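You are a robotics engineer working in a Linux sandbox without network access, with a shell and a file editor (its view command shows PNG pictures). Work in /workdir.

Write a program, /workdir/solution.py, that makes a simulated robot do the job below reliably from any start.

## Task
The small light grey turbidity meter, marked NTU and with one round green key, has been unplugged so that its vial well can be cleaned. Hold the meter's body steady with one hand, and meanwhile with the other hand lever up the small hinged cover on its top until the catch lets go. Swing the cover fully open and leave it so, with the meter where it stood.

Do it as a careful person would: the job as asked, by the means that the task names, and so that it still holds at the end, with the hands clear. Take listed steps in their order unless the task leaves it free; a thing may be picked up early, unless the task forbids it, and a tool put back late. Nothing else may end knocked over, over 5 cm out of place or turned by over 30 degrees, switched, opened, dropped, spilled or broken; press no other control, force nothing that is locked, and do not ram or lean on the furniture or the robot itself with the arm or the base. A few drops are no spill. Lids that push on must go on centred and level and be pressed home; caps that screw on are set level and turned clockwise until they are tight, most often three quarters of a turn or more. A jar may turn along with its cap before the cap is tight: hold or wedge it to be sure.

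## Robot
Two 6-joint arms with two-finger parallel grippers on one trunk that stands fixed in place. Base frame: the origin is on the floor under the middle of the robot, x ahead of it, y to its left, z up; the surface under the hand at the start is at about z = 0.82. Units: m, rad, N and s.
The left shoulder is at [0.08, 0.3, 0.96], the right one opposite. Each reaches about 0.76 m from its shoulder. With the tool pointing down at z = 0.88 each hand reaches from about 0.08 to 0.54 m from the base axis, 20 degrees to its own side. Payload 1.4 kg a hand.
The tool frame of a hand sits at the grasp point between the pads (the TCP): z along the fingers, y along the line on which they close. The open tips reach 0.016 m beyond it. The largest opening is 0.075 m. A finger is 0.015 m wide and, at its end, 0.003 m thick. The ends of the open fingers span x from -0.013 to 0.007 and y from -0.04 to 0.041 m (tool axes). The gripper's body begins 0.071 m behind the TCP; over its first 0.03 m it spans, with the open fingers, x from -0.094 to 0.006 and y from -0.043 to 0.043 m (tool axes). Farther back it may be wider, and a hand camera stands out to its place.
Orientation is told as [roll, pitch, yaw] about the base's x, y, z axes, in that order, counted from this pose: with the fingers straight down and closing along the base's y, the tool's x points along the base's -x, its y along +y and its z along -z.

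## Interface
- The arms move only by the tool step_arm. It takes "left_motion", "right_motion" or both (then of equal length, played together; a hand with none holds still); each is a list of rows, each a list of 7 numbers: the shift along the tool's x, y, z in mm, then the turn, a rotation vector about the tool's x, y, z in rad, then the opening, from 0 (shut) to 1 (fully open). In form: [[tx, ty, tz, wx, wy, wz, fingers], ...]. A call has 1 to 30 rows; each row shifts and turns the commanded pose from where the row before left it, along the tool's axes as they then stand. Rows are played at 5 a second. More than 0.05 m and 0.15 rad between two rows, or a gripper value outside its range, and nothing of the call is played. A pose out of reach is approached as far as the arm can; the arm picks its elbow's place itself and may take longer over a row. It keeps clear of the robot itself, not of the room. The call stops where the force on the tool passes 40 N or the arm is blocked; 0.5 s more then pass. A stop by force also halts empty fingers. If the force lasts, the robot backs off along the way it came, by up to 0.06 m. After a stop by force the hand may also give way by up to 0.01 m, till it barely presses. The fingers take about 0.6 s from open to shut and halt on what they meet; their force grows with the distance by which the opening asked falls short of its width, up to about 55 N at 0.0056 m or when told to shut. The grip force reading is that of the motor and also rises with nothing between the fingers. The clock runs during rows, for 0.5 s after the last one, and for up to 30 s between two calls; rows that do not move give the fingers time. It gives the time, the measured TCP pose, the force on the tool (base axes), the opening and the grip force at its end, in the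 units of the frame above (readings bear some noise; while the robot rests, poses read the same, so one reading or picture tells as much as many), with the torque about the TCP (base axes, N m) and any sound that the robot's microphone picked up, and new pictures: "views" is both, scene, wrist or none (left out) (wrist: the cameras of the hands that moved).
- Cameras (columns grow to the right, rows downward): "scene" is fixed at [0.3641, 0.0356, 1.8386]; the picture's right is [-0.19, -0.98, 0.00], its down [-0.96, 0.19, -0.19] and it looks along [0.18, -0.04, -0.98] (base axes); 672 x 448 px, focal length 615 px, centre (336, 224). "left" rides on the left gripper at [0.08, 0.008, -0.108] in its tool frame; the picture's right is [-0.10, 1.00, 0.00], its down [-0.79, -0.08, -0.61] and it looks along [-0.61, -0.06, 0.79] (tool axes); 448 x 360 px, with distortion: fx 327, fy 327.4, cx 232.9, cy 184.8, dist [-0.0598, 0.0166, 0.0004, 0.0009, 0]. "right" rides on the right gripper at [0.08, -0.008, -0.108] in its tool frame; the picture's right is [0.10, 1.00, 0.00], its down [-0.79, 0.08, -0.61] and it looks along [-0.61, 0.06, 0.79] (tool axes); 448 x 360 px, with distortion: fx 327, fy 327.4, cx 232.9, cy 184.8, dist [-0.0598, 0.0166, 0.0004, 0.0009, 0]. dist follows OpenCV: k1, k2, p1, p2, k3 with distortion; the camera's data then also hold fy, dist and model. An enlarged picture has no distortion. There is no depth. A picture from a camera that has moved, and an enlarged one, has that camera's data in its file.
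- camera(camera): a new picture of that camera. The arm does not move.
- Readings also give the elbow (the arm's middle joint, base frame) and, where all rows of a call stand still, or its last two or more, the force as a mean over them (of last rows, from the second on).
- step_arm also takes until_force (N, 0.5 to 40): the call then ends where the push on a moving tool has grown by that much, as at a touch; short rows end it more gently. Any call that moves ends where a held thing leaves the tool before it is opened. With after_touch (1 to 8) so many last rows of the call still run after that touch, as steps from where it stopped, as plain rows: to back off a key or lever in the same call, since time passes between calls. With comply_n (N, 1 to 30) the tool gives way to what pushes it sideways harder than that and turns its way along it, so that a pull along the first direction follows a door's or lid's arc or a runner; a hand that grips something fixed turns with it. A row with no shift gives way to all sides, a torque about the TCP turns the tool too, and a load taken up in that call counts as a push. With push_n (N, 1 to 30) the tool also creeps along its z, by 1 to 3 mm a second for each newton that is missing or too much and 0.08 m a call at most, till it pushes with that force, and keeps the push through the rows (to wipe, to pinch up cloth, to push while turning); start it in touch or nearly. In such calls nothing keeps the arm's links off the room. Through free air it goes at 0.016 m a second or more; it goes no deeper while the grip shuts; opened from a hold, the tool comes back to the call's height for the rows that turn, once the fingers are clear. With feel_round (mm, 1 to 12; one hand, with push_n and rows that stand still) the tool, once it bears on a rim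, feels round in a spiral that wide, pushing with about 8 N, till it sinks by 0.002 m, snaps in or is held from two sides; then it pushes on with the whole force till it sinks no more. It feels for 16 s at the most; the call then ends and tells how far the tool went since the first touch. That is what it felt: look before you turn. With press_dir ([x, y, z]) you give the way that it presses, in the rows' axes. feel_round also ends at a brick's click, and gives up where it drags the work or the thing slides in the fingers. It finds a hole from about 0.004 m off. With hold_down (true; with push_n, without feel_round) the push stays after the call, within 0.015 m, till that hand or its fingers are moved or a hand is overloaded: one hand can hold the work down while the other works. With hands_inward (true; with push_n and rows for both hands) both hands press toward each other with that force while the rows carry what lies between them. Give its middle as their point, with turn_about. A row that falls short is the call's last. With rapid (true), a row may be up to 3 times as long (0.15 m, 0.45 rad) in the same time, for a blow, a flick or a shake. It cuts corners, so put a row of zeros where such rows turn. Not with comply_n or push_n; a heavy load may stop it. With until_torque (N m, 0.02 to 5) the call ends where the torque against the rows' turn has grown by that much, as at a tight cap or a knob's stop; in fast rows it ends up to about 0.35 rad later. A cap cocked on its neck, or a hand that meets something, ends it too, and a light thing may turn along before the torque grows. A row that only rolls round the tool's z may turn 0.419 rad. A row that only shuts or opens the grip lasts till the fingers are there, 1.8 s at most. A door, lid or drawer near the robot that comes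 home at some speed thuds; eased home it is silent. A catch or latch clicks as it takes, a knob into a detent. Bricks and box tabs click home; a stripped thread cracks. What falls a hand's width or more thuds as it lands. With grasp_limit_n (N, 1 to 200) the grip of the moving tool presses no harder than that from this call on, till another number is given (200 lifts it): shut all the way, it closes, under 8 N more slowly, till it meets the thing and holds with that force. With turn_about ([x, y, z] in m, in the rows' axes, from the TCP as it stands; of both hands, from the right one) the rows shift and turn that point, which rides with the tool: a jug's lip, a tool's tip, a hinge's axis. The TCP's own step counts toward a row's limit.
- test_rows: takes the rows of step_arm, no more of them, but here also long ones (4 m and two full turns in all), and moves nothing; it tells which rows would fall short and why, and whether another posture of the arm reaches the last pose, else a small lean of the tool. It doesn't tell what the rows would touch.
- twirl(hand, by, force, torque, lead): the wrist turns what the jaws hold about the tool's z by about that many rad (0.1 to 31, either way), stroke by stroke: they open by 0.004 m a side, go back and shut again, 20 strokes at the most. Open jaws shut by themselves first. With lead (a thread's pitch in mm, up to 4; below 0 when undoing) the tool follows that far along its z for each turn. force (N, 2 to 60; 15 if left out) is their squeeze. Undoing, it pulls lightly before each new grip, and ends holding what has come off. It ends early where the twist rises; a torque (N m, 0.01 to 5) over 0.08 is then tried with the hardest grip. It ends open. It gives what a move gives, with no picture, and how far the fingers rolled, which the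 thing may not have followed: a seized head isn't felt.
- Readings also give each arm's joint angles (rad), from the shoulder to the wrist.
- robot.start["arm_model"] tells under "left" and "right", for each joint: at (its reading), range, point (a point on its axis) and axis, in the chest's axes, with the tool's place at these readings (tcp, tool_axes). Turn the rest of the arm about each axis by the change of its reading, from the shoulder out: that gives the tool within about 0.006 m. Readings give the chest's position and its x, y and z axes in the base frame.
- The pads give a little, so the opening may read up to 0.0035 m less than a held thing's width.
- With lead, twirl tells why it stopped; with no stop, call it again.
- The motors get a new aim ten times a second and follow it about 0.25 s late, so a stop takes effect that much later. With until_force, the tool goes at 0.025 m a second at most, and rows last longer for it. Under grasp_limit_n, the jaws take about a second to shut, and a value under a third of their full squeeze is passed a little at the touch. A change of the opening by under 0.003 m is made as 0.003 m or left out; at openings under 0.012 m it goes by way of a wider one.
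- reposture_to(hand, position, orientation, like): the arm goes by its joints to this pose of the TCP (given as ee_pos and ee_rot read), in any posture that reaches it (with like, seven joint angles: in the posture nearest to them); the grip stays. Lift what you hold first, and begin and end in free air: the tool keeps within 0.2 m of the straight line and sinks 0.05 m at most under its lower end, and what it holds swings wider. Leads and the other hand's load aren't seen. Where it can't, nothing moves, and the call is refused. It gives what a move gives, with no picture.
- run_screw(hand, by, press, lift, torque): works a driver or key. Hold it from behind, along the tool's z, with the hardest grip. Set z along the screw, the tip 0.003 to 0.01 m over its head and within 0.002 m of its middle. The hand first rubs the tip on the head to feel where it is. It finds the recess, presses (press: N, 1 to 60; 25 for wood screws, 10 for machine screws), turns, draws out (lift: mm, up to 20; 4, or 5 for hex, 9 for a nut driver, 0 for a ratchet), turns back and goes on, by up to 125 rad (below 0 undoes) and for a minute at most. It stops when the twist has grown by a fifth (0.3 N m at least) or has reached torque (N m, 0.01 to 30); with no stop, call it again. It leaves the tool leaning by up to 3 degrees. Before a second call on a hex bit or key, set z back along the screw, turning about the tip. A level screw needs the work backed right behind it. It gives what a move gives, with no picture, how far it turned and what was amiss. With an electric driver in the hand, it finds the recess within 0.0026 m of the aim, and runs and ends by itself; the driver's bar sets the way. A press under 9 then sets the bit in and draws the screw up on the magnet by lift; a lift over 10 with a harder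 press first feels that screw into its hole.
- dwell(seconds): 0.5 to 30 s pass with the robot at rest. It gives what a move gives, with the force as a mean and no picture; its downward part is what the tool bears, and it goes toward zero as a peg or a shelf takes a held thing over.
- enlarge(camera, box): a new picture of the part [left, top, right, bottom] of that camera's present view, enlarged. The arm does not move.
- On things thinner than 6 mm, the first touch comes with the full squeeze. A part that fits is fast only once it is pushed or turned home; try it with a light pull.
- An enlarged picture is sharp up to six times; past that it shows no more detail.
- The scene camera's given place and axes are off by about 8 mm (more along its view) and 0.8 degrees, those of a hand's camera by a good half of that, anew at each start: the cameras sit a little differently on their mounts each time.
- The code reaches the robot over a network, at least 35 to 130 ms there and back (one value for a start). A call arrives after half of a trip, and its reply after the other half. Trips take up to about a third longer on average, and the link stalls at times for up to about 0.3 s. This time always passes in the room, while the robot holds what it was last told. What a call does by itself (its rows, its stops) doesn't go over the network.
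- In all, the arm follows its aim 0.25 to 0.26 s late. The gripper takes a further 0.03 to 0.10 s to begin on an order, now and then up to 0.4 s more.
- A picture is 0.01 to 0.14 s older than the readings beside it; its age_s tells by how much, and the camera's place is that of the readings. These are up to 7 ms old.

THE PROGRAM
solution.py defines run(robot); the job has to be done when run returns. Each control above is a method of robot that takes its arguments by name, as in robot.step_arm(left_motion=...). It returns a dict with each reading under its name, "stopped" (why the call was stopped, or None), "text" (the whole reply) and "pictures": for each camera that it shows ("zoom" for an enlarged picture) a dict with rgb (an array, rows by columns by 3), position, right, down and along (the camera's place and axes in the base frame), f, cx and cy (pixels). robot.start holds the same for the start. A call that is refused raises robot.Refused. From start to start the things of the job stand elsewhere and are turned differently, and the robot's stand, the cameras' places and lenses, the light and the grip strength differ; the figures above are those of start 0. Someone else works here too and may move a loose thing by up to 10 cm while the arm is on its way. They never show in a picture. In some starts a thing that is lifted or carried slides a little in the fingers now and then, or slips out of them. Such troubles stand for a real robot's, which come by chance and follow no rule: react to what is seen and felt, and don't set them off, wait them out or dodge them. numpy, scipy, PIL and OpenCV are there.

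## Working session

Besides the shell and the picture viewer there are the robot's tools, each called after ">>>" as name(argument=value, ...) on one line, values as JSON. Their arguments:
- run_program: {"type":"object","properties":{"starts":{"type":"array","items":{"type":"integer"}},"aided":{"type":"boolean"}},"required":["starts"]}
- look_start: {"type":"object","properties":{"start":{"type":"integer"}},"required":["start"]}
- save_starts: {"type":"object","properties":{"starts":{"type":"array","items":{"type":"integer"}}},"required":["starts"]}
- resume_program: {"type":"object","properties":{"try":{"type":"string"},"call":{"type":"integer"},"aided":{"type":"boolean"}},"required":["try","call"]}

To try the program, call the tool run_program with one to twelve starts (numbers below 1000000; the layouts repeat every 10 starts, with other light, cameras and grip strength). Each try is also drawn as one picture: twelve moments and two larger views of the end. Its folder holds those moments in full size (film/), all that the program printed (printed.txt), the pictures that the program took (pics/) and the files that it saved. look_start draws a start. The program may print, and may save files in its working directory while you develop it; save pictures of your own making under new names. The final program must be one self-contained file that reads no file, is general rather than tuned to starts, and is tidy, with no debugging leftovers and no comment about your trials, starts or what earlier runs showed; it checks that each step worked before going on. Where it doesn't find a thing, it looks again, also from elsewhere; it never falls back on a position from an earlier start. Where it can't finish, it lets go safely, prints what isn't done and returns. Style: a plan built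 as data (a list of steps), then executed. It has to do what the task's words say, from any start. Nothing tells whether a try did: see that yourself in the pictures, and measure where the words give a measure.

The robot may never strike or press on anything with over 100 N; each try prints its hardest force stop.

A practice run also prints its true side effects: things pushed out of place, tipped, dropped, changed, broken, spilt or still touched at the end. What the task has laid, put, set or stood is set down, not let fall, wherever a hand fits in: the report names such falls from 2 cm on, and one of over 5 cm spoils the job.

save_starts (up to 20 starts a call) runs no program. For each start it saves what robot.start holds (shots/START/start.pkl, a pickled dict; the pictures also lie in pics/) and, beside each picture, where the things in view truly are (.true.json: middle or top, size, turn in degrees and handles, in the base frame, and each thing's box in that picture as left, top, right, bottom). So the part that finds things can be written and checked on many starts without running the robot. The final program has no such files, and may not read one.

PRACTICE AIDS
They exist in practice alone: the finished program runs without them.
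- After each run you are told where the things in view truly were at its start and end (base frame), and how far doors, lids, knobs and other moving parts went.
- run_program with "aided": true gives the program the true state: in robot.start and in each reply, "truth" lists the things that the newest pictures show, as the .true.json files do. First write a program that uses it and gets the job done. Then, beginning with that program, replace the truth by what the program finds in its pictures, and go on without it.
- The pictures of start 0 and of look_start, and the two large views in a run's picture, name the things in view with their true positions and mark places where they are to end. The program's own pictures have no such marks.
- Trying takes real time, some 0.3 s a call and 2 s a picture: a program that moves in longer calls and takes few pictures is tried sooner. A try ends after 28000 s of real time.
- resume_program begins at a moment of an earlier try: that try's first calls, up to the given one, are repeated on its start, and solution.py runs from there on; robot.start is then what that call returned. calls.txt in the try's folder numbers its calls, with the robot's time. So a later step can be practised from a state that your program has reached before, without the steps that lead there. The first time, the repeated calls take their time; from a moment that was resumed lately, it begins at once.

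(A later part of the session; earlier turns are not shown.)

```bash
cd /workdir && cat src/c_plan.py && cat src/z_debug.py
```

```text
# ---------------------------------------------------------------- what the arms keep clear of

DISPENSER_PARTS = [  # capsules: from, to, radius
    ((0, 0, 0), (0, 0, 0.125), 0.07), ((0, 0, 0.14), (0, 0, 0.34), 0.036),
    ((0, 0, SPOUT_TOP), (SPOUT_LENGTH, 0, SPOUT_TOP), 0.007),
    ((SPOUT_LENGTH, 0, SPOUT_TOP), (SPOUT_LENGTH, 0, SPOUT_TIP), 0.006)]
FOOTPRINT = np.array([[-0.1, -0.125, -1], [0.1, 0.125, 1]])
COVER_SWEEP = np.array([[-0.035, 0.02, 0.085], [0.035, 0.165, 0.175]])
TRUNK = np.array([[-1, -0.4, 0], [0.14, 0.4, 1.0]])
DISPENSER_MARGIN, METER_MARGIN, ARM_MARGIN, JOINT_MARGIN = 0.03, 0.035, 0.03, 0.1


def capsule_distance(points, a, b, radius):
    a, span = np.array(a), np.subtract(b, a)
    share = np.clip((points - a) @ span / (span @ span), 0, 1)
    return np.linalg.norm(points - a - share[..., None] * span, axis=-1) - radius


def cover_distances(local, angle):
    """Distances from points in the meter frame to the cover and to its bow handle."""
    points = apply(inverse(cover_pose(angle)), local)
    return box_distance(points, COVER), box_distance(points, BOW)


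def arm_distance(spheres, others):
    """Least distance from each posture of one arm to any of some postures of the other."""
    others = others.reshape(-1, len(RADII), 3)
    between = cdist(spheres.reshape(-1, 3), others.reshape(-1, 3)) - np.tile(RADII, len(others))
    return (between.min(-1).reshape(spheres.shape[:-1]) - RADII).min(-1)


class Room:
    """The bench as last seen. A gap is the distance left beyond the safety margin, so it should be positive."""

    def __init__(self, right_y, left_y):
        self.meter, self.angle, self.dispenser = None, 0.0, None
        # Tall instruments may stand outside the lane between the hands' first places.
        self.sides = [np.array([[0.36, left_y + 0.06, 0], [2, 2, 1.06]]),
                      np.array([[0.36, -2, 0], [2, right_y - 0.05, 1.06]])]

    def dispenser_gap(self, spheres):
        if self.dispenser is None:
            return np.ones(spheres.shape[:-2])
        local = apply(inverse(self.dispenser), spheres)
        distance = np.min([capsule_distance(local, *part) for part in DISPENSER_PARTS], 0)
        return (distance - RADII).min(-1) - DISPENSER_MARGIN

    def bench_gap(self, spheres):
        """Gap to everything but the meter: the dispenser, low glassware, the sides and the trunk."""
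        distance = np.min([box_distance(spheres, box) for box in self.sides], 0)
        distance[..., :-2] = np.minimum(distance, box_distance(spheres, TRUNK))[..., :-2]
        away = 1.0 if self.meter is None else box_distance(apply(inverse(self.meter), spheres), FOOTPRINT)
        floor = BENCH_Z + np.interp(away, [-0.005, 0, 0.1, 0.15], [0, 0.065, 0.065, 0.125])
        distance = np.minimum(distance, spheres[..., 2] - floor)
        return np.minimum((distance - RADII).min(-1), self.dispenser_gap(spheres))

    def meter_gap(self, spheres):
        if self.meter is None:
            return np.ones(spheres.shape[:-2])
        local = apply(inverse(self.meter), spheres)
        distance = np.min([body_distance(local), *cover_distances(local, self.angle)], 0)
        return (distance - RADII).min(-1) - METER_MARGIN


JOINT_WEIGHTS = np.array([1.0, 1.0, 0.8, 0.6, 0.5, 0.25])


def find_route(arm, room, start, goal, opening, other):
    """Tool poses along a free way between two postures (a lazily checked roadmap), or None."""
    def gap(q):
        spheres = arm.spheres(q, opening)
        limits = np.minimum(q - arm.range[:, 0], arm.range[:, 1] - q).min(-1)
        limits = np.minimum(limits, arm.joints(arm.chain(q)[0])[1]) - JOINT_MARGIN
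        return np.stack([room.bench_gap(spheres), room.meter_gap(spheres), 0.1 * limits,
                         arm_distance(spheres, other) - ARM_MARGIN], -1)

    ends = np.array([start, goal])
    end_gaps = gap(ends) - 0.003

    def free(q):
        allowed = end_gaps[:, None] + 0.03 * cdist(ends * JOINT_WEIGHTS, q * JOINT_WEIGHTS)[..., None]
        return (gap(q) >= np.minimum(allowed.min(0), 0)).all(-1)

    def between(i, j):
        return np.linspace(nodes[i], nodes[j], int(np.linalg.norm((nodes[i] - nodes[j]) * JOINT_WEIGHTS) / 0.03) + 2)

    rng = np.random.default_rng(0)
    for count in (0, 300, 1000):
        samples = start + rng.random((count, 1)) * (goal - start)
        samples += rng.normal(size=(count, 6)) * rng.uniform(0.05, 0.35, (count, 1)) / JOINT_WEIGHTS
        nodes = np.r_[ends, samples[free(samples)]] if count else ends
        lengths = cdist(nodes * JOINT_WEIGHTS, nodes * JOINT_WEIGHTS) ** 1.3 + 0.1
        for _ in range(400):
            before = dijkstra(lengths, indices=1, return_predecessors=True)[1]
            if before[0] < 0:
                break
            edges = [(0, before[0])]
            while edges[-1][1] != 1:
                edges.append((edges[-1][1], before[edges[-1][1]]))
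            blocked = [(i, j) for i, j in edges if not free(between(i, j)).all()]
            if not blocked:
                return arm.chain(np.concatenate([between(i, j)[1:] for i, j in edges]))[0]
            for i, j in blocked:
                lengths[i, j] = lengths[j, i] = 0
    return None


def way_up(arm, room, start, rise):
    """The finger opening and least sideways shift with which a hand can rise straight past the dispenser."""
    def gap(opening, shift):
        path = shifted(start, shift * start[:3, 1] + np.linspace(0, rise, 10)[:, None] * UP)
        return min(room.dispenser_gap(arm.spheres(arm.joints(path)[0], opening)).min(), 0.004)

    ways = [(FULL_OPENING, 0.0)] + [(0.0, shift) for shift in np.linspace(-0.04, 0.04, 17)]
    return max(ways, key=lambda way: gap(*way) - 0.1 * abs(way[1]))


# ---------------------------------------------------------------- ways to hold the body and to move the cover

UP = np.array([0.0, 0.0, 1.0])
HOLD_FORCE, PINCH_FORCE = 14.0, 20.0
GRIP_POINT = np.array([-0.005, 0.0, 0.006])
APPROACH_OPENING, RELEASE_OPENING = 0.030, 0.024
PUSHABLE = np.radians(19)  # from here on the catch has let go and fingertips fit under the cover
STROKE_ENDS = np.radians([27, 35, 48, 90])
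HOVER = 0.012
HOLD_SPOTS = [(on_panel(s * x, y), cost) for s in (-1, 1) for x, y, cost in (
    (0.066, -0.045, 0.0), (0.074, -0.022, 0.15), (0.078, -0.062, 0.15), (0.080, -0.100, 0.5))]
HOLD_SPOTS += [(np.array([s * 0.079, y, DECK_Z]), 0.9) for s in (-1, 1) for y in (0.045, 0.09)]
KEYS = np.array([on_panel(x, -0.0928) for x in (-0.04, 0.04)])
LANDMARKS = np.array([[s * x, y, z] for s in (-1, 1) for x, y, z in (
    (0.054, 0.006, 0.085), (0.054, 0.114, 0.085), (0.1, 0.0, 0.083), (0.1, 0.125, DECK_Z),
    on_panel(0.053, -0.03), on_panel(0.053, -0.068), on_panel(0.1, -0.125))])
BOW_POINTS = np.concatenate([np.linspace(a, b, 5) for a, b in BOW_LINES])
SHUT_FINGER_EDGES = np.array([[[x0, s * 0.003, 0.016], [x1, s * 0.018, -0.04]]
                              for s in (-1, 1) for x0, x1 in ((0.006, 0.009), (-0.005, -0.055))])

# A candidate path of one hand, as tool poses in the meter frame: standoff, ready, the poses at work, back,
# standoff. With it go the arm's spheres along it, and the cover's angle at its end.
Option = namedtuple("Option", "kind hand path spheres end cost")


def combinations(*values):
    return [v.ravel() for v in np.meshgrid(*values, indexing="ij")]


def shortfall(value, wanted):
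    return np.maximum(1 - value / wanted, 0)


def downward_orientations(room):
    """Tool orientations, in the meter frame, with the fingers down or leaning away from the robot."""
    heading, lean, roll = map(np.radians, combinations(range(-90, 91, 15), range(10, 61, 10), range(-100, 101, 20)))
    return room.meter[:3, :3].T @ rot(2, heading) @ rot(1, -lean) @ POINTING_DOWN @ rot(2, roll), lean


def landmarks_in_view(T):
    rays = unit(apply(inverse(T), LANDMARKS) - CAMERA_AT)
    return ((rays @ CAMERA_ALONG > 0.85) & (rays[..., 0] > -0.7)).sum(-1)


def best_options(kind, arm, room, paths, end, cost, opening, meter_gap, count):
    """The cheapest few unlike paths that the arm can follow freely."""
    q, spare = arm.joints(room.meter @ paths)
    spare = spare.min(-1)
    keep = (spare > JOINT_MARGIN) & np.isfinite(cost)
    paths, cost = paths[keep], (cost + 2.5 * shortfall(spare, 0.4) ** 2)[keep]
    spheres = arm.spheres(q[keep], opening)
    wide = np.minimum(room.bench_gap(spheres).min(-1), room.meter_gap(spheres[:, 0])) + 0.012
    close = meter_gap(apply(inverse(room.meter), spheres))
    cost = (cost + 2 * shortfall(wide, 0.025) ** 2 + shortfall(close, 0.008) ** 2
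            + shortfall(landmarks_in_view(paths[:, 0]), 5))
    places = np.concatenate([0.1 * paths[..., :3, :3], paths[..., :3, 3:]], -1)[:, [1, -2]].reshape(len(paths), 24)
    return [Option(kind, arm.name, paths[i], spheres[i], end, cost[i])
            for i in best_apart(np.where((wide > 0) & (close > 0), -cost, -np.inf), places, count, 0.04)]


def hold_options(arm, room):
    """Shut fingertips over a bare spot of the body."""
    R, lean = downward_orientations(room)
    turn, spot = combinations(range(len(R)), range(len(HOLD_SPOTS)))
    places, costs = map(np.array, zip(*HOLD_SPOTS))
    heights = np.array([0.1, 0.045, HOVER, 0.045, 0.1])[:, None] * UP
    paths = pose(R[turn, None], (places[spot] - R[turn] @ FINGERTIP)[:, None] + heights)
    margin = np.where(NEAR_TIP, 0.008, 0.02) + RADII

    def meter_gap(local):
        keys = np.linalg.norm(local[..., None, :] - KEYS, axis=-1).min(-1) - 0.03 - RADII
        sweep = box_distance(local, COVER_SWEEP) - 0.02 - RADII
        body = body_distance(local) - margin
        return np.min([keys, sweep, np.where(NEAR_TIP & (body > 0), 1, body)], 0).min((-1, -2))

    firmness = arm.give(arm.joints(room.meter @ paths[:, 2])[0], HOLD_FORCE * UP)[1]
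    cost = costs[spot] + 0.3 * lean[turn] ** 2 + 2 * (1 - firmness)
    return best_options("hold", arm, room, paths, room.angle, cost, 0.0, meter_gap, 200)


def grip_options(arm, room, end):
    """The bar pinched and carried along its arc up to an angle."""
    flip, slant, first, slip = combinations([0, np.pi], np.radians(np.arange(-70, 71, 10)),
                                            np.radians(np.arange(-65, 66, 5)), np.linspace(0, 1.4, 8))
    angles = np.linspace(room.angle, end, 8)
    tilt = first[:, None] - slip[:, None] * (angles - angles[0])
    R = rot(0, -tilt) @ (rot(1, slant) @ rot(2, flip) @ POINTING_DOWN)[:, None]
    on_cover = pose(R, BAR - R @ GRIP_POINT)
    bow = apply(inverse(on_cover), BOW_POINTS)
    on_pad = (bow[..., 2] < 0.021) & (bow[..., 0] < 0.012) & (bow[..., 0] - 0.92 * bow[..., 2] > -0.027)
    prying = np.where(on_pad, np.abs(bow[..., 1]), 0).max((-1, -2))
    arc = cover_pose(angles) @ on_cover
    ready, back = (shifted(T, -0.03 * T[..., :3, 2]) for T in (arc[:, :1], arc[:, -1:]))
    standoffs = [shifted(T, 0.03 * UP - 0.01 * T[..., :3, 2]) for T in (ready, back)]
    paths = np.concatenate([standoffs[0], ready, arc, back, standoffs[1]], 1)
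    cost = (0.7 * (tilt[:, 0] ** 2 + tilt[:, -1] ** 2) + 0.3 * (tilt[:, 0] - tilt[:, -1]) ** 2 + 0.3 * slant ** 2
            + 150 * prying + np.interp(end, STROKE_ENDS, [5.0, 2.7, 1.9, 0]))
    openings = np.r_[[APPROACH_OPENING] * 3, [2 * BAR_RADIUS] * (len(angles) - 2), [RELEASE_OPENING] * 3]

    def meter_gap(local):
        cover, handle = cover_distances(local, np.pad(angles, 2, "edge"))
        distance = np.min([body_distance(local) - 0.008, cover, np.where(NEAR_TIP, 1, handle)], 0)
        return (distance - RADII - np.where(NEAR_TIP, 0.002, 0.006)).min((-1, -2))

    cost[prying > 0.009] = np.inf
    return best_options("grip", arm, room, paths, end, cost, openings, meter_gap, 30)


def push_options(arm, room):
    """Shut fingers driven against the raised cover's underside."""
    R, lean = downward_orientations(room)
    angles = np.linspace(room.angle, FULLY_OPEN, 6)
    corners = apply(cover_pose(angles), [[0, COVER[0, 1], z] for z in COVER[:, 2]])
    edges = np.einsum("kij,ecj->keci", R, SHUT_FINGER_EDGES)[:, None]
    tips, along = edges[..., 0, :], edges[..., 1, :] - edges[..., 0, :]
    below = np.minimum(0.022, 0.55 * (corners[:, 0, 2] - TOWER[1, 2]))
    z = corners[:, 0, 2] - below - tips[..., 2].min(-1)
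    lift = (z[..., None] + tips[..., 2] - PIVOT[2]) * np.cos(angles)[:, None]
    plate = PIVOT[1] + (COVER[1, 2] - 0.003 - PIVOT[2] - lift) / np.sin(angles)[:, None]
    y = (plate - tips[..., 1]).min(-1)
    for corner in np.moveaxis(corners, 1, 0):
        share = (corner[:, 2:] - z[..., None] - tips[..., 2]) / (along[..., 2] + 1e-9)
        touch = corner[:, 1:2] - tips[..., 1] - share * along[..., 1]
        y = np.minimum(y, np.where((share >= 0) & (share <= 1), touch, 1).min(-1))
    places = np.stack([0 * y, y, z], -1)
    depth = np.maximum(y + tips[..., 1].max(-1) - corners[:, 0, 1], 0)
    back = np.stack([0 * y, -depth - 0.018, 0 * y], -1)
    ready, done = places[:, 0] + back[:, 0], places[:, -1] + back[:, -1]
    away = np.array([0, -0.02, 0.05])
    paths = pose(R[:, None], np.stack([ready + away, ready, *np.moveaxis(places, 1, 0), done, done + away], 1))
    cost = 0.4 * lean ** 2 + R[:, 0, 2] ** 2 + 4 * np.minimum(R[:, 1, 2], 0) ** 2
    touching = np.pad(np.ones(len(angles), bool), 2)[:, None] & ON_FINGER

    def meter_gap(local):
        cover = np.min(cover_distances(local, np.pad(angles, 2, "edge")), 0)
        return (np.minimum(body_distance(local), np.where(touching, 1, cover)) - RADII - 0.008).min((-1, -2))

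    return best_options("push", arm, room, paths, FULLY_OPEN, cost, 0.0, meter_gap, 30)


def choose_stroke_and_hold(arms, room, tried):
    """The best way for one hand to open the cover further, with a hold for the other hand that leaves it room.

    Once the catch has let go, the hold is None if the arms have no room for both. With no way at all, both are None.
    """
    ends = [end for end in STROKE_ENDS[:-1] if end > room.angle + 0.2] + [FULLY_OPEN]
    strokes = [option for arm in arms for end in ends for option in grip_options(arm, room, end)]
    if room.angle > PUSHABLE:
        strokes += [option for arm in arms for option in push_options(arm, room)]
    holds = {arm.name: hold_options(arm, room) for arm in arms}

    def cost(option):
        likeness = [np.exp(-np.abs(old.path[1] - option.path[1]).sum()) for old in tried
                    if (old.kind, old.hand) == (option.kind, option.hand)]
        return option.cost + 0.8 * sum(likeness)

    strokes.sort(key=cost)
    best, least = (None, None), np.inf
    if strokes and room.angle > PUSHABLE:
        best, least = (strokes[0], None), cost(strokes[0]) + 8
    for stroke in strokes:
        for options in (holds[name] for name in holds if name != stroke.hand):
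            options = [hold for hold in options if cost(stroke) + hold.cost < least]
            if options:
                gaps = arm_distance(np.array([hold.spheres[2] for hold in options]), stroke.spheres) - ARM_MARGIN
                totals = cost(stroke) + np.array([cost(hold) for hold in options]) + 1.5 * shortfall(gaps, 0.03)
                totals[gaps < 0] = np.inf
                if totals.min() < least:
                    best, least = (stroke, options[totals.argmin()]), totals.min()
    return best


# ======== dev only
import pickle as _pk, time as _tm
np.set_printoptions(precision=3, suppress=True, linewidth=220)
_LOG = []
_truth = {}; _MOVES = []; _STEP = ['']
_call0 = Link.call
def _call(self, control, **a):
    r = _call0(self, control, **a)
    _LOG.append((control, {k: v for k, v in a.items()}, {k: v for k, v in r.items() if k != 'pictures'}))
    for x in r.get('truth') or []: _truth[x['name']] = x
    ex = [l for l in r['text'].split('\n') if l.strip() and not l.startswith(('left_', 'right_', 'chest', 'time')) and 'joints allow' not in l]
    if control == 'step_arm' and ex: print('      #', len(_LOG), ' | '.join(ex)[:300])
    return r
Link.call = _call
def _ang(M): return np.degrees(np.arctan2(M[1, 0], M[0, 0]))
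def _exec(self, steps):
    for step, *args in steps:
        t = _tm.process_time(); note = ''; _STEP[0] = step.__name__
        try:
            step(self, *args)
        finally:
            h = args[0] if args else None
            n = step.__name__
            if n in ('survey', 'confirm_meter') and self.room.meter is not None:
                note = f'meter {self.room.meter[:2,3]} {_ang(self.room.meter):.1f} angle {np.degrees(self.room.angle):.1f} disp {None if self.room.dispenser is None else (self.room.dispenser[:2,3], round(_ang(self.room.dispenser)))}'
                if _truth: note += f" TRUE {_truth.get('turbidity meter', {}).get('centre')} lid {_truth.get('turbidity meter lid', {}).get('now')}"
            elif n == 'approach':
                note = f'miss {((h.pose() - self.room.meter @ args[1])[:3,3] * 1000).round(1)}'
            elif n == 'sight':
                note = f'perr {(h.place_error * 1000).round(1)} rerr {np.degrees(Rotation.from_matrix(h.turn_error).as_rotvec()).round(1)}'
            elif n in ('hold_down',):
                note = f"tip {apply(inverse(self.room.meter) @ h.pose(), [FINGERTIP])[0]} d {body_distance(apply(inverse(self.room.meter) @ h.pose(), [FINGERTIP]))} F {h.reading('force')}"
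            elif n in ('pinch', 'check_pinch', 'swing'):
                note = f"w {h.reading('width')} F {h.reading('force')} holdF {self.other(h).reading('force')} angle {np.degrees(self.room.angle):.0f}"
            elif n == 'come_over':
                note = f"{args[1].kind} end {np.degrees(args[1].end):.0f} cost {args[1].cost:.2f} q {h.reading('joint angles')}"
            if n not in ('rest', 'rise', 'calibrate_camera'): print(f"{len(_LOG):3d} t{self.link.readings['time_s']:.0f} cpu{_tm.process_time() - t:.1f} {n} {h.name if h else ''} {note}")
Job.execute = _exec
_fol = Hand.follow
def _follow(self, path, pace):
    a = self.pose(); s0 = self.slack.copy(); q0 = self.posture(); lead0 = self.arm.joints(self.aim)[0] - q0; _fol(self, path, pace); b = self.pose(); t = np.asarray(path)[-1]
    _MOVES.append((len(_LOG), self.name, _STEP[0], s0, self.slack.copy(), q0, self.arm.joints(pose(self.turn_error.T @ t[:3, :3], t[:3, 3] - self.place_error))[0], self.posture(), lead0))
    print(f"        follow #{len(_LOG)} {self.name} want {((t - a)[:3,3] * 1000).round(1)} miss {((b - t)[:3,3] * 1000).round(1)} {np.degrees(np.linalg.norm(turn_between(b, t))):.1f}deg F {self.reading('force')}")
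Hand.follow = _follow
_prs = Hand.press
def _press(self, force):
    a = self.pose(); _prs(self, force); b = self.pose()
    print(f"        press #{len(_LOG)} {self.name} {force} moved {((b - a)[:3,3] * 1000).round(1)} lead {((self.aim - self.read_pose())[:3,3] * 1000).round(1)} F {self.reading('force')}")
Hand.press = _press
_SIGHTS = []
_sfh = sight_from_hand
def sight_from_hand(view, camera, meter, angle, doubt, ad):
    s = _sfh(view, camera, meter, angle, doubt, ad)
    _SIGHTS.append(dict(call=len(_LOG), camera=camera, meter=meter, angle=angle, doubt=doubt, ad=ad, hidden=view.hidden, fit=None if s is None else (s.camera, s.angle)))
    if s is not None: print(f'      sight #{len(_LOG)} n {len(s.matched)} sup {s.support:.2f} x {(s.x[:6] * 1000).round(0)} angle {np.degrees(s.angle):.1f}')
    return s
_cm = calibrate_mount
def calibrate_mount(view, mount, opening):
    m, q = _cm(view, mount, opening); print(f'      mount #{len(_LOG)} q {q:.2f} d {((m - mount)[:3,3] * 1000).round(1)}'); return m, q
_sm = search_meter
def search_meter(view, area, angle, doubt):
    s = _sm(view, area, angle, doubt)
    if s is not None: print(f'      search #{len(_LOG)} n {len(s.matched)} sup {s.support:.2f} at {s.meter[:2,3]} {_ang(s.meter):.1f}')
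    return s
_sc = sight_cover
def sight_cover(view, body):
    s = _sc(view, body); print(f'      cover #{len(_LOG)} n {len(s.matched)} sup {s.support:.2f} angle {np.degrees(s.angle):.1f}'); return s
_wu = way_up
def way_up(*a):
    r = _wu(*a); print('      way_up', r); return r
_run0 = run
def run(robot):
    import io, contextlib, traceback
    buf = io.StringIO()
    try:
        with contextlib.redirect_stdout(buf):
            try: _run0(robot)
            except Exception: print(traceback.format_exc())
    finally:
        open('debug.txt', 'w').write(buf.getvalue())
        _pk.dump((_LOG, _SIGHTS), open('log.pkl', 'wb')); _pk.dump(_MOVES, open('moves.pkl', 'wb'))
        L = buf.getvalue().split('\n')
        print('\n'.join(l[:150] for l in L if l.startswith(('Setback', 'Not done', 'The cover', 'Trace', '  File')) or 'Error' in l))
```

```bash
cd /workdir && cat src/b_vision.py; cat tsum.py; ls runs | tail -30
```

```text
# ---------------------------------------------------------------- the meter's outline

class Solid:
    """A convex block: a box whose top may slope along y, with edges rounded by a radius."""

    def __init__(self, box, slope=0.0, radius=0.0):
        low, high = box[0] + radius, box[1] - radius
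        corners = np.array([[x, y, z] for x in (low[0], high[0]) for y in (low[1], high[1]) for z in (low[2], high[2])])
        corners[1::2, 2] += slope * corners[1::2, 1]
        self.radius = radius
        self.normals = unit(np.array([[-1, 0, 0], [1, 0, 0], [0, -1, 0], [0, 1, 0], [0, 0, -1], [0, -slope, 1.0]]))
        self.offsets = (corners @ self.normals.T).max(0) + radius
        touches = np.abs(corners @ self.normals.T + radius - self.offsets) < 1e-9
        self.edges = [(corners[i], corners[j], np.flatnonzero(touches[i] & touches[j]))
                      for i in range(8) for j in range(i) if (touches[i] & touches[j]).sum() == 2]

    def crossed(self, starts, rays):
        """Whether each ray from its start passes through the block."""
        rate = rays @ self.normals.T
        room = (self.offsets - starts @ self.normals.T) / np.where(np.abs(rate) < 1e-9, 1e-9, rate)
        enter = np.where(rate < 0, room, 0).max(-1)
        return np.where(rate < 0, np.inf, room).min(-1) > np.maximum(enter, 0)

    def outline(self, eye):
        """Edges seen from the eye: the silhouette of a rounded block, all near edges of a sharp one."""
        lines = []
        for a, b, faces in self.edges:
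            facing = (self.normals[faces] @ (eye - a) > self.radius).sum()
            if facing == 1 or (facing == 2 and not self.radius):
                side = unit(np.cross(b - a, eye - a))
                side *= np.sign(side @ self.normals[faces].sum(0))
                lines.append(line(a + self.radius * side, b + self.radius * side, side))
        return np.concatenate(lines) if lines else np.zeros((0, 9))


def line(a, b, side, spacing=0.004):
    """Samples along an edge, as rows of point, direction and the direction to its outer side."""
    n = max(1, int(np.linalg.norm(b - a) / spacing))
    points = a + (np.arange(n)[:, None] + 0.5) / n * (b - a)
    return np.c_[points, np.tile(unit(b - a), (n, 1)), np.tile(side, (n, 1))]


def loop(corners, spacing=0.004):
    middle = np.mean(corners, 0)
    return np.concatenate([line(a, b, unit((a + b) / 2 - middle), spacing)
                           for a, b in zip(corners, np.roll(corners, -1, 0))])


def panel_frame(half, front, rear):
    corners = ((-half, front), (half, front), (half, rear), (-half, rear))
    return loop(np.array([on_panel(x, y, 0.002) for x, y in corners]))


BODY_SOLIDS = [Solid(CONSOLE, PANEL_SLOPE, 0.006), Solid(DECK, radius=0.006), Solid(TOWER)]
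COVER_SOLID = Solid(COVER)
BEZEL_OUTER = panel_frame(0.053, -0.0678, -0.0298)
BEZEL_INNER = panel_frame(0.050, -0.0653, -0.0332)
GREEN_KEY = loop(np.array([on_panel(0.04 + 0.0095 * np.cos(a), -0.0928 + 0.009 * np.sin(a), 0.0024)
                           for a in np.linspace(0, 2 * np.pi, 16, endpoint=False)]))
BOW_LINES = [(BAR + [s * x0, 0, z0], BAR + [s * x1, 0, z1]) for s in (-1, 1) for x0, z0, x1, z1 in (
    (0.0, 0.0, 0.0125, 0.0), (0.016, -0.0008, 0.0192, -0.004), (BAR_HALF, -0.0075, BAR_HALF, -0.025))]
DARK, EITHER, BRIGHT = 1, 0, -1


def meter_outline(eye, angle):
    """Visible edge samples of the meter (in its frame), their polarity, and which ones ride on the cover."""
    hinge = cover_pose(angle)
    cover_eye = apply(inverse(hinge), [eye])[0]
    bow = []
    for a, b in BOW_LINES:
        side = unit(np.cross(b - a, cover_eye - a))
        if abs(unit(b - a) @ unit(cover_eye - a)) < 0.95:
            bow += [line(a + s * BAR_RADIUS * side, b + s * BAR_RADIUS * side, s * side, 0.0016) for s in (-1, 1)]
    parts = [(s.outline(eye), BRIGHT if s.radius else EITHER, s, False) for s in BODY_SOLIDS]
    parts += [(COVER_SOLID.outline(cover_eye), EITHER, COVER_SOLID, True), (np.concatenate(bow), DARK, None, True)]
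    if BODY_SOLIDS[0].normals[5] @ unit(eye - on_panel(0, -0.05)) > 0.15:
        parts += [(edge, polarity, BODY_SOLIDS[0], False)
                  for edge, polarity in ((BEZEL_OUTER, DARK), (BEZEL_INNER, BRIGHT), (GREEN_KEY, DARK))]
    samples, polarities, moving = [], [], []
    for edge, polarity, own, on_cover in parts:
        if on_cover:
            edge = np.c_[apply(hinge, edge[:, :3]), edge[:, 3:6] @ hinge[:3, :3].T, edge[:, 6:] @ hinge[:3, :3].T]
        rays = unit(eye - edge[:, :3])
        starts = edge[:, :3] + 0.003 * rays
        seen = np.ones(len(edge), bool)
        for solid in BODY_SOLIDS + [COVER_SOLID]:
            if solid is not own:
                frame = inverse(hinge) if solid is COVER_SOLID else np.eye(4)
                seen &= ~solid.crossed(apply(frame, starts), rays @ frame[:3, :3].T)
                if polarity == BRIGHT and edge is not BEZEL_INNER:
                    seen &= ~solid.crossed(apply(frame, starts), -rays @ frame[:3, :3].T)
        samples.append(edge[seen])
        polarities.append(np.full(seen.sum(), polarity))
        moving.append(np.full(seen.sum(), on_cover))
    return np.concatenate(samples), np.concatenate(polarities), np.concatenate(moving)


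# ---------------------------------------------------------------- pictures

class View:
    """An undistorted picture with its camera, its brightness gradients and a mask of what the robot hides."""

    BINS = 16

    def __init__(self, picture):
        self.focal = np.array([picture["f"], picture.get("fy", picture["f"])], float)
        self.centre = np.array([picture["cx"], picture["cy"]], float)
        self.rgb = np.ascontiguousarray(picture["rgb"])
        self.size = np.array(self.rgb.shape[1::-1])
        if picture.get("dist") is not None:
            K = np.array([[self.focal[0], 0, self.centre[0]], [0, self.focal[1], self.centre[1]], [0, 0, 1]])
            maps = cv2.initUndistortRectifyMap(K, np.array(picture["dist"], float), None, K,
                                               tuple(map(int, self.size)), cv2.CV_32FC1)
            self.rgb = cv2.remap(self.rgb, *maps, cv2.INTER_CUBIC, borderMode=cv2.BORDER_REPLICATE)
        axes = np.c_[picture["right"], picture["down"], picture["along"]]
        self.camera = pose(Rotation.from_matrix(axes).as_matrix(), picture["position"])
        grey = (self.rgb @ np.array([0.5, 0.25, 0.25])).astype(np.float32)
        grey = cv2.GaussianBlur(grey / max(np.percentile(grey, 97), 60), (0, 0), 0.9)
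        self.gradient = np.dstack([cv2.Sobel(grey, -1, 1, 0), cv2.Sobel(grey, -1, 0, 1)]) / 8
        self.hidden = np.zeros(grey.shape, np.uint8)

    def project(self, local):
        return self.centre + self.focal * local[..., :2] / np.maximum(local[..., 2:], 0.01)

    def pixels(self, points):
        return self.project(apply(inverse(self.camera), points))

    def hide(self, centres, radii):
        """Masks the convex outline of some spheres."""
        local = apply(inverse(self.camera), centres)
        ahead = local[:, 2] > 0.02
        if ahead.any():
            turn = np.linspace(0, 2 * np.pi, 8, endpoint=False)
            ring = np.c_[np.cos(turn), np.sin(turn), 0 * turn]
            rim = self.project(local[ahead, None] + radii[ahead, None, None] * ring).reshape(-1, 2)
            cv2.fillConvexPoly(self.hidden, cv2.convexHull(np.clip(rim, -5000, 5000).astype(np.int32)), 1)

    def shows(self, uv, border=4):
        inside = ((uv > border) & (uv < self.size - 1 - border)).all(-1)
        at = np.clip(np.rint(uv), 0, self.size - 1).astype(int)
        return inside & (self.hidden[at[..., 1], at[..., 0]] == 0)

    def edges(self, T, samples):
        """Pixels and outward normals of edge samples whose frame is at T in the camera's frame."""
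        uv = self.project(apply(T, samples[:, :3]))
        along = self.project(apply(T, samples[:, :3] + 1e-4 * samples[:, 3:6])) - uv
        outward = self.project(apply(T, samples[:, :3] + 1e-4 * samples[:, 6:])) - uv
        normal = unit(along[..., ::-1] * [1, -1] + 1e-12)
        return uv, normal * np.sign((normal * outward).sum(-1, keepdims=True) + 1e-12)

    def edge_maps(self, spread):
        """Per direction, then per direction of either sign: how clearly such an edge lies within spread pixels."""
        strength = np.linalg.norm(self.gradient, axis=-1) + 1e-6
        disc = cv2.getStructuringElement(cv2.MORPH_ELLIPSE, (2 * spread + 1,) * 2)
        maps = []
        for a in np.arange(self.BINS) * 2 * np.pi / self.BINS:
            agreement = np.maximum(self.gradient @ np.float32([np.cos(a), np.sin(a)]) / strength, 0)
            response = strength ** 2 / (strength ** 2 + 0.02 ** 2) * agreement ** 8
            maps.append(cv2.GaussianBlur(cv2.dilate(response, disc), (0, 0), spread / 2))
        maps = np.array(maps)
        maps = np.concatenate([maps, 0.7 * np.maximum(maps, np.roll(maps, self.BINS // 2, 0))])
        maps[:, self.hidden > 0] = maps[:, [0, -1]] = maps[:, :, [0, -1]] = 0.3
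        return maps

    def agreement(self, maps, uv, normal, polarity):
        turn = np.arctan2(normal[..., 1], normal[..., 0]) + np.pi * (polarity == BRIGHT)
        layer = np.rint(turn * self.BINS / (2 * np.pi)).astype(int) % self.BINS + self.BINS * (polarity == EITHER)
        at = np.clip(np.rint(uv), 0, self.size - 1).astype(int)
        return maps[layer, at[..., 1], at[..., 0]].mean(-1)

    def nearest_edges(self, uv, normal, polarity, reach):
        """Offset along each normal to the best edge within reach, and how clear that edge is (0 to 1)."""
        steps = np.arange(-reach - 0.5, reach + 0.51, 0.5)
        at = (uv[:, None] + steps[:, None] * normal[:, None]).astype(np.float32)
        gradient = cv2.remap(self.gradient, at[..., 0], at[..., 1], cv2.INTER_LINEAR)
        across = (gradient * normal[:, None]).sum(-1)
        across = np.where(polarity[:, None] == EITHER, np.abs(across), across * polarity[:, None])
        before, here, after = across[:, :-2], across[:, 1:-1], across[:, 2:]
        peak = (here > before) & (here >= after) & (here > 0.85 * np.linalg.norm(gradient[:, 1:-1], axis=-1))
        clear = np.where(peak, here ** 2 / (here ** 2 + 0.012 ** 2), 0)
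        best = (clear * np.exp(-(steps[1:-1] / reach) ** 2)).argmax(1)
        i = np.arange(len(uv))
        curve = np.minimum(before[i, best] - 2 * here[i, best] + after[i, best], -1e-9)
        fine = np.clip(0.25 * (before[i, best] - after[i, best]) / curve, -0.25, 0.25)
        return steps[1:-1][best] + fine, clear[i, best]


def fit_edges(view, outline, x, sigma, reaches):
    """Adjusts the parameters x (zero-mean prior with sigma) so that an outline lies on the picture's edges.

    outline(x) gives the samples' frame as the camera sees it, the samples, their polarity, and a function from
    parameters to their places in the camera's frame. Returns the parameters and how well each visible sample fits.
    """
    x, matched = np.array(x, float), np.zeros(0)
    for reach in reaches:
        frame, samples, polarity, place = outline(x)
        uv, normal = view.edges(frame, samples)
        seen = view.shows(uv)
        if seen.sum() < 12:
            return x, np.zeros(0)
        uv, normal = uv[seen], normal[seen]
        offset, clear = view.nearest_edges(uv, normal, polarity[seen], reach)
        J = np.stack([((view.project(place(x + 1e-5 * e)[seen]) - uv) * normal).sum(-1) / 1e-5
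                      for e in np.eye(len(x))], -1)
        step = np.zeros(len(x))
        for _ in range(5):
            miss = offset - J @ step
            weight = clear / (1 + (miss / (0.4 * reach)) ** 2) ** 2 / 2.0 ** 2
            step = np.linalg.solve(J.T @ (J * weight[:, None]) + np.diag(sigma ** -2.0),
                                   J.T @ (weight * offset) - x / sigma ** 2)
        x = x + step
        matched = clear * np.exp(-(miss / 1.8) ** 2)
    return x, matched


def nudged(camera, x):
    """A camera pose turned by x[:3] about its own axes and shifted by x[3:6] along them."""
    return camera @ pose(turn_matrix(x[..., :3]), x[..., 3:6])


class Sighting:
    """The meter fitted in one picture. Parameters: the camera's error (6), the meter's x, y, yaw, the cover."""

    def __init__(self, view, camera, meter, angle, sigma, x=np.zeros(10), reaches=(8, 6, 4, 3, 2.5, 2, 2)):
        def state(x):
            return (nudged(camera, x), pose(rot(2, x[8]) @ meter[:3, :3], meter[:3, 3] + [x[6], x[7], 0]),
                    angle + x[9])

        def outline(x):
            C, M, a = state(x)
            samples, polarity, moving = meter_outline((inverse(M) @ C)[:3, 3], a)

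            def place(y):
                C, M, b = state(y)
                points = np.where(moving[:, None], apply(cover_pose(b - a), samples[:, :3]), samples[:, :3])
                return apply(inverse(C) @ M, points)

            return inverse(C) @ M, samples, polarity, place

        self.x, self.matched = fit_edges(view, outline, x, sigma, reaches)
        self.camera, self.meter, self.angle = state(self.x)
        self.support = self.matched.mean() if len(self.matched) else 0.0
        self.score = (self.matched - 0.25).sum() - ((self.x / sigma) ** 2).sum()


SCENE_DOUBT = np.array([0.008] * 3 + [0.005, 0.005, 0.008] + [0.03, 0.03, 0.2, 0.02])
HAND_DOUBT = np.array([0.05] * 3 + [0.005, 0.005, 0.008] + [0.03, 0.03, 0.2, 0.02])
SEARCH_AREA = ((0.25, 0.85), (-0.35, 0.45))


def best_apart(scores, places, count, apart):
    """Indices of the best few scores whose places lie apart."""
    chosen, scores = [], scores.copy()
    while len(chosen) < count and np.isfinite(scores).any():
        chosen.append(scores.argmax())
        scores[np.linalg.norm(places - places[chosen[-1]], axis=-1) < apart] = -np.inf
    return chosen


def search_meter(view, area, angle, doubt):
    """Seeks the meter's body at any heading over an area (x range, y range) of the bench. None if it isn't there."""
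    maps = view.edge_maps(4)
    grid = np.stack(np.meshgrid(*[np.arange(a, b, 0.01) for a, b in area], [BENCH_Z]), -1).reshape(-1, 3)
    uv = view.pixels(grid + [0, 0, PANEL_TOP])
    inside = ((uv > 0) & (uv < view.size - 1)).all(-1)
    grid, uv = grid[inside], uv[inside].astype(int)
    brightness = cv2.blur(view.rgb.mean(-1), (41, 41))[uv[:, 1], uv[:, 0]]
    grid = grid[brightness >= np.percentile(brightness, 40)] if len(grid) else grid
    if not len(grid):
        return None
    scores, meters = [], []
    for yaw in np.radians(np.arange(0, 360, 5)):
        M = pose(rot(2, yaw), grid)
        middle = inverse(view.camera) @ pose(rot(2, yaw), np.median(grid, 0))
        samples, polarity, moving = meter_outline(inverse(middle)[:3, 3], 0.0)
        use = np.flatnonzero(~moving & (polarity != EITHER))[::3]
        uv = view.project(apply(inverse(view.camera) @ M, samples[use, :3]))
        scores.append(view.agreement(maps, uv, view.edges(middle, samples[use])[1], polarity[use]))
        meters.append(M)
    scores, meters = np.concatenate(scores), np.concatenate(meters)
    places = np.c_[meters[:, :2, 3], 0.12 * meters[:, :2, 0]]
    found = [Sighting(view, view.camera, meters[i], angle, doubt) for i in best_apart(scores, places, 6, 0.04)]
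    best = max(found, key=lambda s: s.score)
    return best if best.support > 0.5 and len(best.matched) > 100 else None


def sight_cover(view, body):
    """Refits a sighting in this picture, with the cover at whatever angle fits best."""
    body = Sighting(view, body.camera, body.meter, body.angle, SCENE_DOUBT, reaches=(6, 4, 3))
    maps = view.edge_maps(3)
    frame = inverse(body.camera) @ body.meter
    angles, scores = np.radians(np.arange(0, 91, 1.5)), []
    for a in angles:
        samples, polarity, moving = meter_outline(inverse(frame)[:3, 3], a)
        scores.append(view.agreement(maps, *view.edges(frame, samples[moving]), polarity[moving]))
    guesses = [0.0, FULLY_OPEN, *angles[best_apart(np.array(scores), angles[:, None], 6, 0.04)]]
    doubt = np.r_[SCENE_DOUBT[:9], 0.1]
    fits = [Sighting(view, body.camera, body.meter, a, doubt, reaches=(4, 3, 2, 2)) for a in guesses]
    return max(fits, key=lambda s: s.score)


def sight_from_hand(view, camera, meter, angle, doubt, angle_doubt):
    """Finds where a hand camera truly is from its picture of the meter; doubt scales the search."""
    sigma = np.r_[doubt * np.array([0.06] * 3 + [0.014] * 3), 1e-5, 1e-5, 1e-5, angle_doubt]
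    maps = view.edge_maps(4)
    samples, polarity, _ = meter_outline((inverse(meter) @ camera)[:3, 3], angle)
    samples, polarity = samples[::2], polarity[::2]
    span = np.arange(-int(22 * doubt), int(22 * doubt) + 1) * 4.0
    shifts = np.stack(np.meshgrid(span, span), -1).reshape(-1, 2)
    turns = np.c_[shifts[:, 1], -shifts[:, 0], np.zeros((len(shifts), 8))] / view.focal[0]
    bar = apply(inverse(camera) @ meter @ cover_pose(angle), [BAR])[0]
    scores, guesses = [], []
    for roll in np.linspace(-1.5, 1.5, 5) * sigma[2]:
        for nearer in np.linspace(-2.1, 2.1, 7) * sigma[5]:
            spin = roll * unit(bar)
            x = np.r_[spin, nearer * unit(bar), np.zeros(4)]
            uv, normal = view.edges(inverse(nudged(camera, x)) @ meter, samples)
            near = ((uv > -span[-1]) & (uv < view.size + span[-1])).all(-1)
            if near.sum() > 12:
                fit = view.agreement(maps, uv[near] + shifts[:, None], normal[near], polarity[near])
                guesses.append(x + turns)
                scores.append((fit - 0.3) * near.sum() - 0.2 * ((guesses[-1] / sigma) ** 2).sum(-1))
    if not scores:
        return None
    scores, guesses = np.concatenate(scores), np.concatenate(guesses)
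    fits = [Sighting(view, camera, meter, angle, sigma, guesses[i], (12, 9, 7, 5, 4, 3, 2.5, 2, 2))
            for i in best_apart(scores, guesses[:, :6] / sigma[:6], 5, 0.9)]
    return max(fits, key=lambda s: s.score)


# Outline of a finger as the hand camera sees it, from its outer side over the tip to the pad's far edge.
FINGER_OUTLINE = np.array([
    [0.0109, 0.0205, -0.0396], [0.0055, 0.0078, -0.0096], [0.0062, 0.0028, 0.0154], [0.0057, 0.0002, 0.0158],
    [-0.0046, -0.0001, 0.0158], [-0.0192, 0.0001, 0.0003], [-0.0436, 0.0016, -0.0283]])
FINGER_SIDES = np.array([[0, 1, 0], [0, 1, 0], [0, 0, 1], [0, -1, 0], [0, -1, 0], [0, -1, 0.0]])
MOUNT_ERROR = np.array([0.004] * 3 + [0.003, 0.003, 0.006])


def calibrate_mount(view, mount, opening):
    """The camera's true pose in the tool frame, from where the fingers appear, and how well they matched."""
    finger = np.concatenate([line(a, b, side, 0.0005 if side[2] else 0.0012)
                             for a, b, side in zip(FINGER_OUTLINE, FINGER_OUTLINE[1:], FINGER_SIDES)])
    finger[:, 1] += opening / 2
    samples = np.r_[finger, finger * np.tile([1, -1, 1], 3)]
    polarity = np.full(len(samples), EITHER)

    def outline(x):
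        return (inverse(nudged(mount, x)), samples, polarity,
                lambda y: apply(inverse(nudged(mount, y)), samples[:, :3]))

    span = np.linspace(-0.0105, 0.0105, 15)
    guesses = np.stack(np.meshgrid(0, 0, 0, span, span, 1.6 * span[::2]), -1).reshape(-1, 6)
    frames = inverse(nudged(mount, guesses))
    scores = view.agreement(view.edge_maps(2), *view.edges(frames, samples), polarity)
    fits = [fit_edges(view, outline, guesses[i], MOUNT_ERROR, (5, 4, 3, 2, 2))
            for i in best_apart(scores, guesses, 4, 0.004)]
    x, matched = max(fits, key=lambda f: f[1].sum() - ((f[0] / MOUNT_ERROR) ** 2).sum())
    return nudged(mount, x), matched.sum() / len(samples)


# ---------------------------------------------------------------- the tall dispenser bottle beside the meter

BOTTLE = [(0.066, 0.005), (0.066, 0.14), (0.026, 0.21)]
BOTTLE_CAPS = [[(0.031, 0.212), (0.031, 0.243)], [(0.027, 0.345), (0.027, 0.362)]]
SPOUT_LENGTH, SPOUT_TOP, SPOUT_TIP = 0.13, 0.235, 0.165


def find_dispenser(view):
    """The pose of the brown bottle with green caps (x along its spout), or None if the picture shows none."""
    r, g, b = np.moveaxis(cv2.GaussianBlur(view.rgb, (0, 0), 1.2).astype(np.float32) + 4, -1, 0)
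    greyish = (np.abs(r / g - 1) < 0.35) & (np.abs(b / g - 1) < 0.35)
    tint = [np.median((c / g)[greyish]) for c in (r, b)]
    r, b = r / tint[0], b / tint[1]
    brown = (r > 1.4 * g) & (r > 1.5 * b) & (g > 0.2 * r)
    green = (g > 1.25 * r) & (g > 1.03 * b) & (g > 40)
    count, blobs, stats, middles = cv2.connectedComponentsWithStats((brown & (view.hidden == 0)).astype(np.uint8))
    if count < 2 or stats[1:, 4].max() < 400:
        return None
    largest = 1 + stats[1:, 4].argmax()
    glass = np.zeros(brown.shape, np.uint8)
    cv2.fillConvexPoly(glass, cv2.convexHull(cv2.findNonZero((blobs == largest).astype(np.uint8))), 1)
    maybe_label = g > 0.6 * np.percentile(g, 99)
    gains = [np.where(view.hidden > 0, 0, gain) for gain in (
        np.where(brown | (glass > 0), 1, np.where(maybe_label, -0.1, -0.5)), np.where(green, 2, -0.8))]
    turn = np.radians(np.arange(0, 360, 5))
    ring = np.c_[np.cos(turn), np.sin(turn), 0 * turn]

    def overlap(foot):
        total = 0
        for profile, gain in [(BOTTLE, gains[0])] + [(cap, gains[1]) for cap in BOTTLE_CAPS]:
            rim = view.pixels(np.concatenate([foot + radius * ring + [0, 0, z] for radius, z in profile]))
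            mask = np.zeros(brown.shape, np.uint8)
            cv2.fillConvexPoly(mask, cv2.convexHull(np.rint(rim).astype(np.int32)), 1)
            total += gain[mask > 0].sum()
        return total

    ray = view.camera[:3, :3] @ np.r_[(middles[largest] - view.centre) / view.focal, 1]
    on_ray = view.camera[:3, 3] + np.arange(0.15, 1.5, 0.02)[:, None] * ray
    feet = [np.r_[point[:2], BENCH_Z] for point in on_ray if -0.08 < point[2] - BENCH_Z < 0.2]
    if not feet:
        return None
    foot = max(feet, key=overlap)
    level = view.camera[2, 2] > -0.4  # a level view tells little of the spout, and its tilt shows as a height
    moves = np.r_[ring[::9], [[0, 0, 1], [0, 0, -1]]] if level else ring[::9]
    for step in np.repeat([0.02, 0.01, 0.005, 0.002], 4):
        foot = max([foot, *(foot + step * moves)], key=overlap)
    foot[2] = BENCH_Z
    thin = cv2.morphologyEx(np.minimum(r, g), cv2.MORPH_TOPHAT, np.ones((13, 13), np.uint8))
    thin = cv2.GaussianBlur(np.minimum(thin, 50), (0, 0), 1.5)
    uv = view.pixels(foot + [0, 0, SPOUT_TOP] + np.linspace(0.045, 0.12, 16)[:, None] * ring[:, None])
    at = np.clip(np.rint(uv), 0, view.size - 1).astype(int)
    line_seen = np.where(view.shows(uv) & ~level, thin[at[..., 1], at[..., 0]], 15).mean(-1)
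    facing_user = 5 * np.cos(turn - np.pi)
    return pose(rot(2, turn[(line_seen + facing_user).argmax()]), foot)
import sys,re,glob
for f in sorted(sum((glob.glob(f'runs/{a}/debug.txt') for a in sys.argv[1:]),[])):
    L=open(f).read().split('\n');print('==',f.split('/')[1])
    sup=[float(re.search(r'sup ([\d.]+)',l)[1]) for l in L if l.startswith('      sight')]
    n=[int(re.search(r' n (\d+)',l)[1]) for l in L if l.startswith('      sight')]
    print('  sight sup min',min(sup),'n min',min(n),'| mount',[l.split()[3] for l in L if 'mount #' in l],'| cover',[l.split()[-1] for l in L if 'cover #' in l])
    for l in L:
        if any(k in l for k in (' hold_down',' swing','Setback','Not done')): print('  ',re.sub(r't\d+ cpu[\d.]+ ','',l)[:150])
        elif 'come_over' in l: print('  ',re.sub(r't\d+ cpu[\d.]+ ','',l).split(' q ')[0],end=';')
015_start113
015_start31
015_start32
015_start36
015_start38
015_start39
016_start40
016_start44
016_start46
017_start40
017_start41
017_start43
017_start45
017_start47
017_start49
018_start50
018_start51
018_start53
018_start54
018_start57
018_start58
019_start53
019_start58
020_start53
020_start58
021_start38
022_start38
022_start39
022_start58
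022_start68
```

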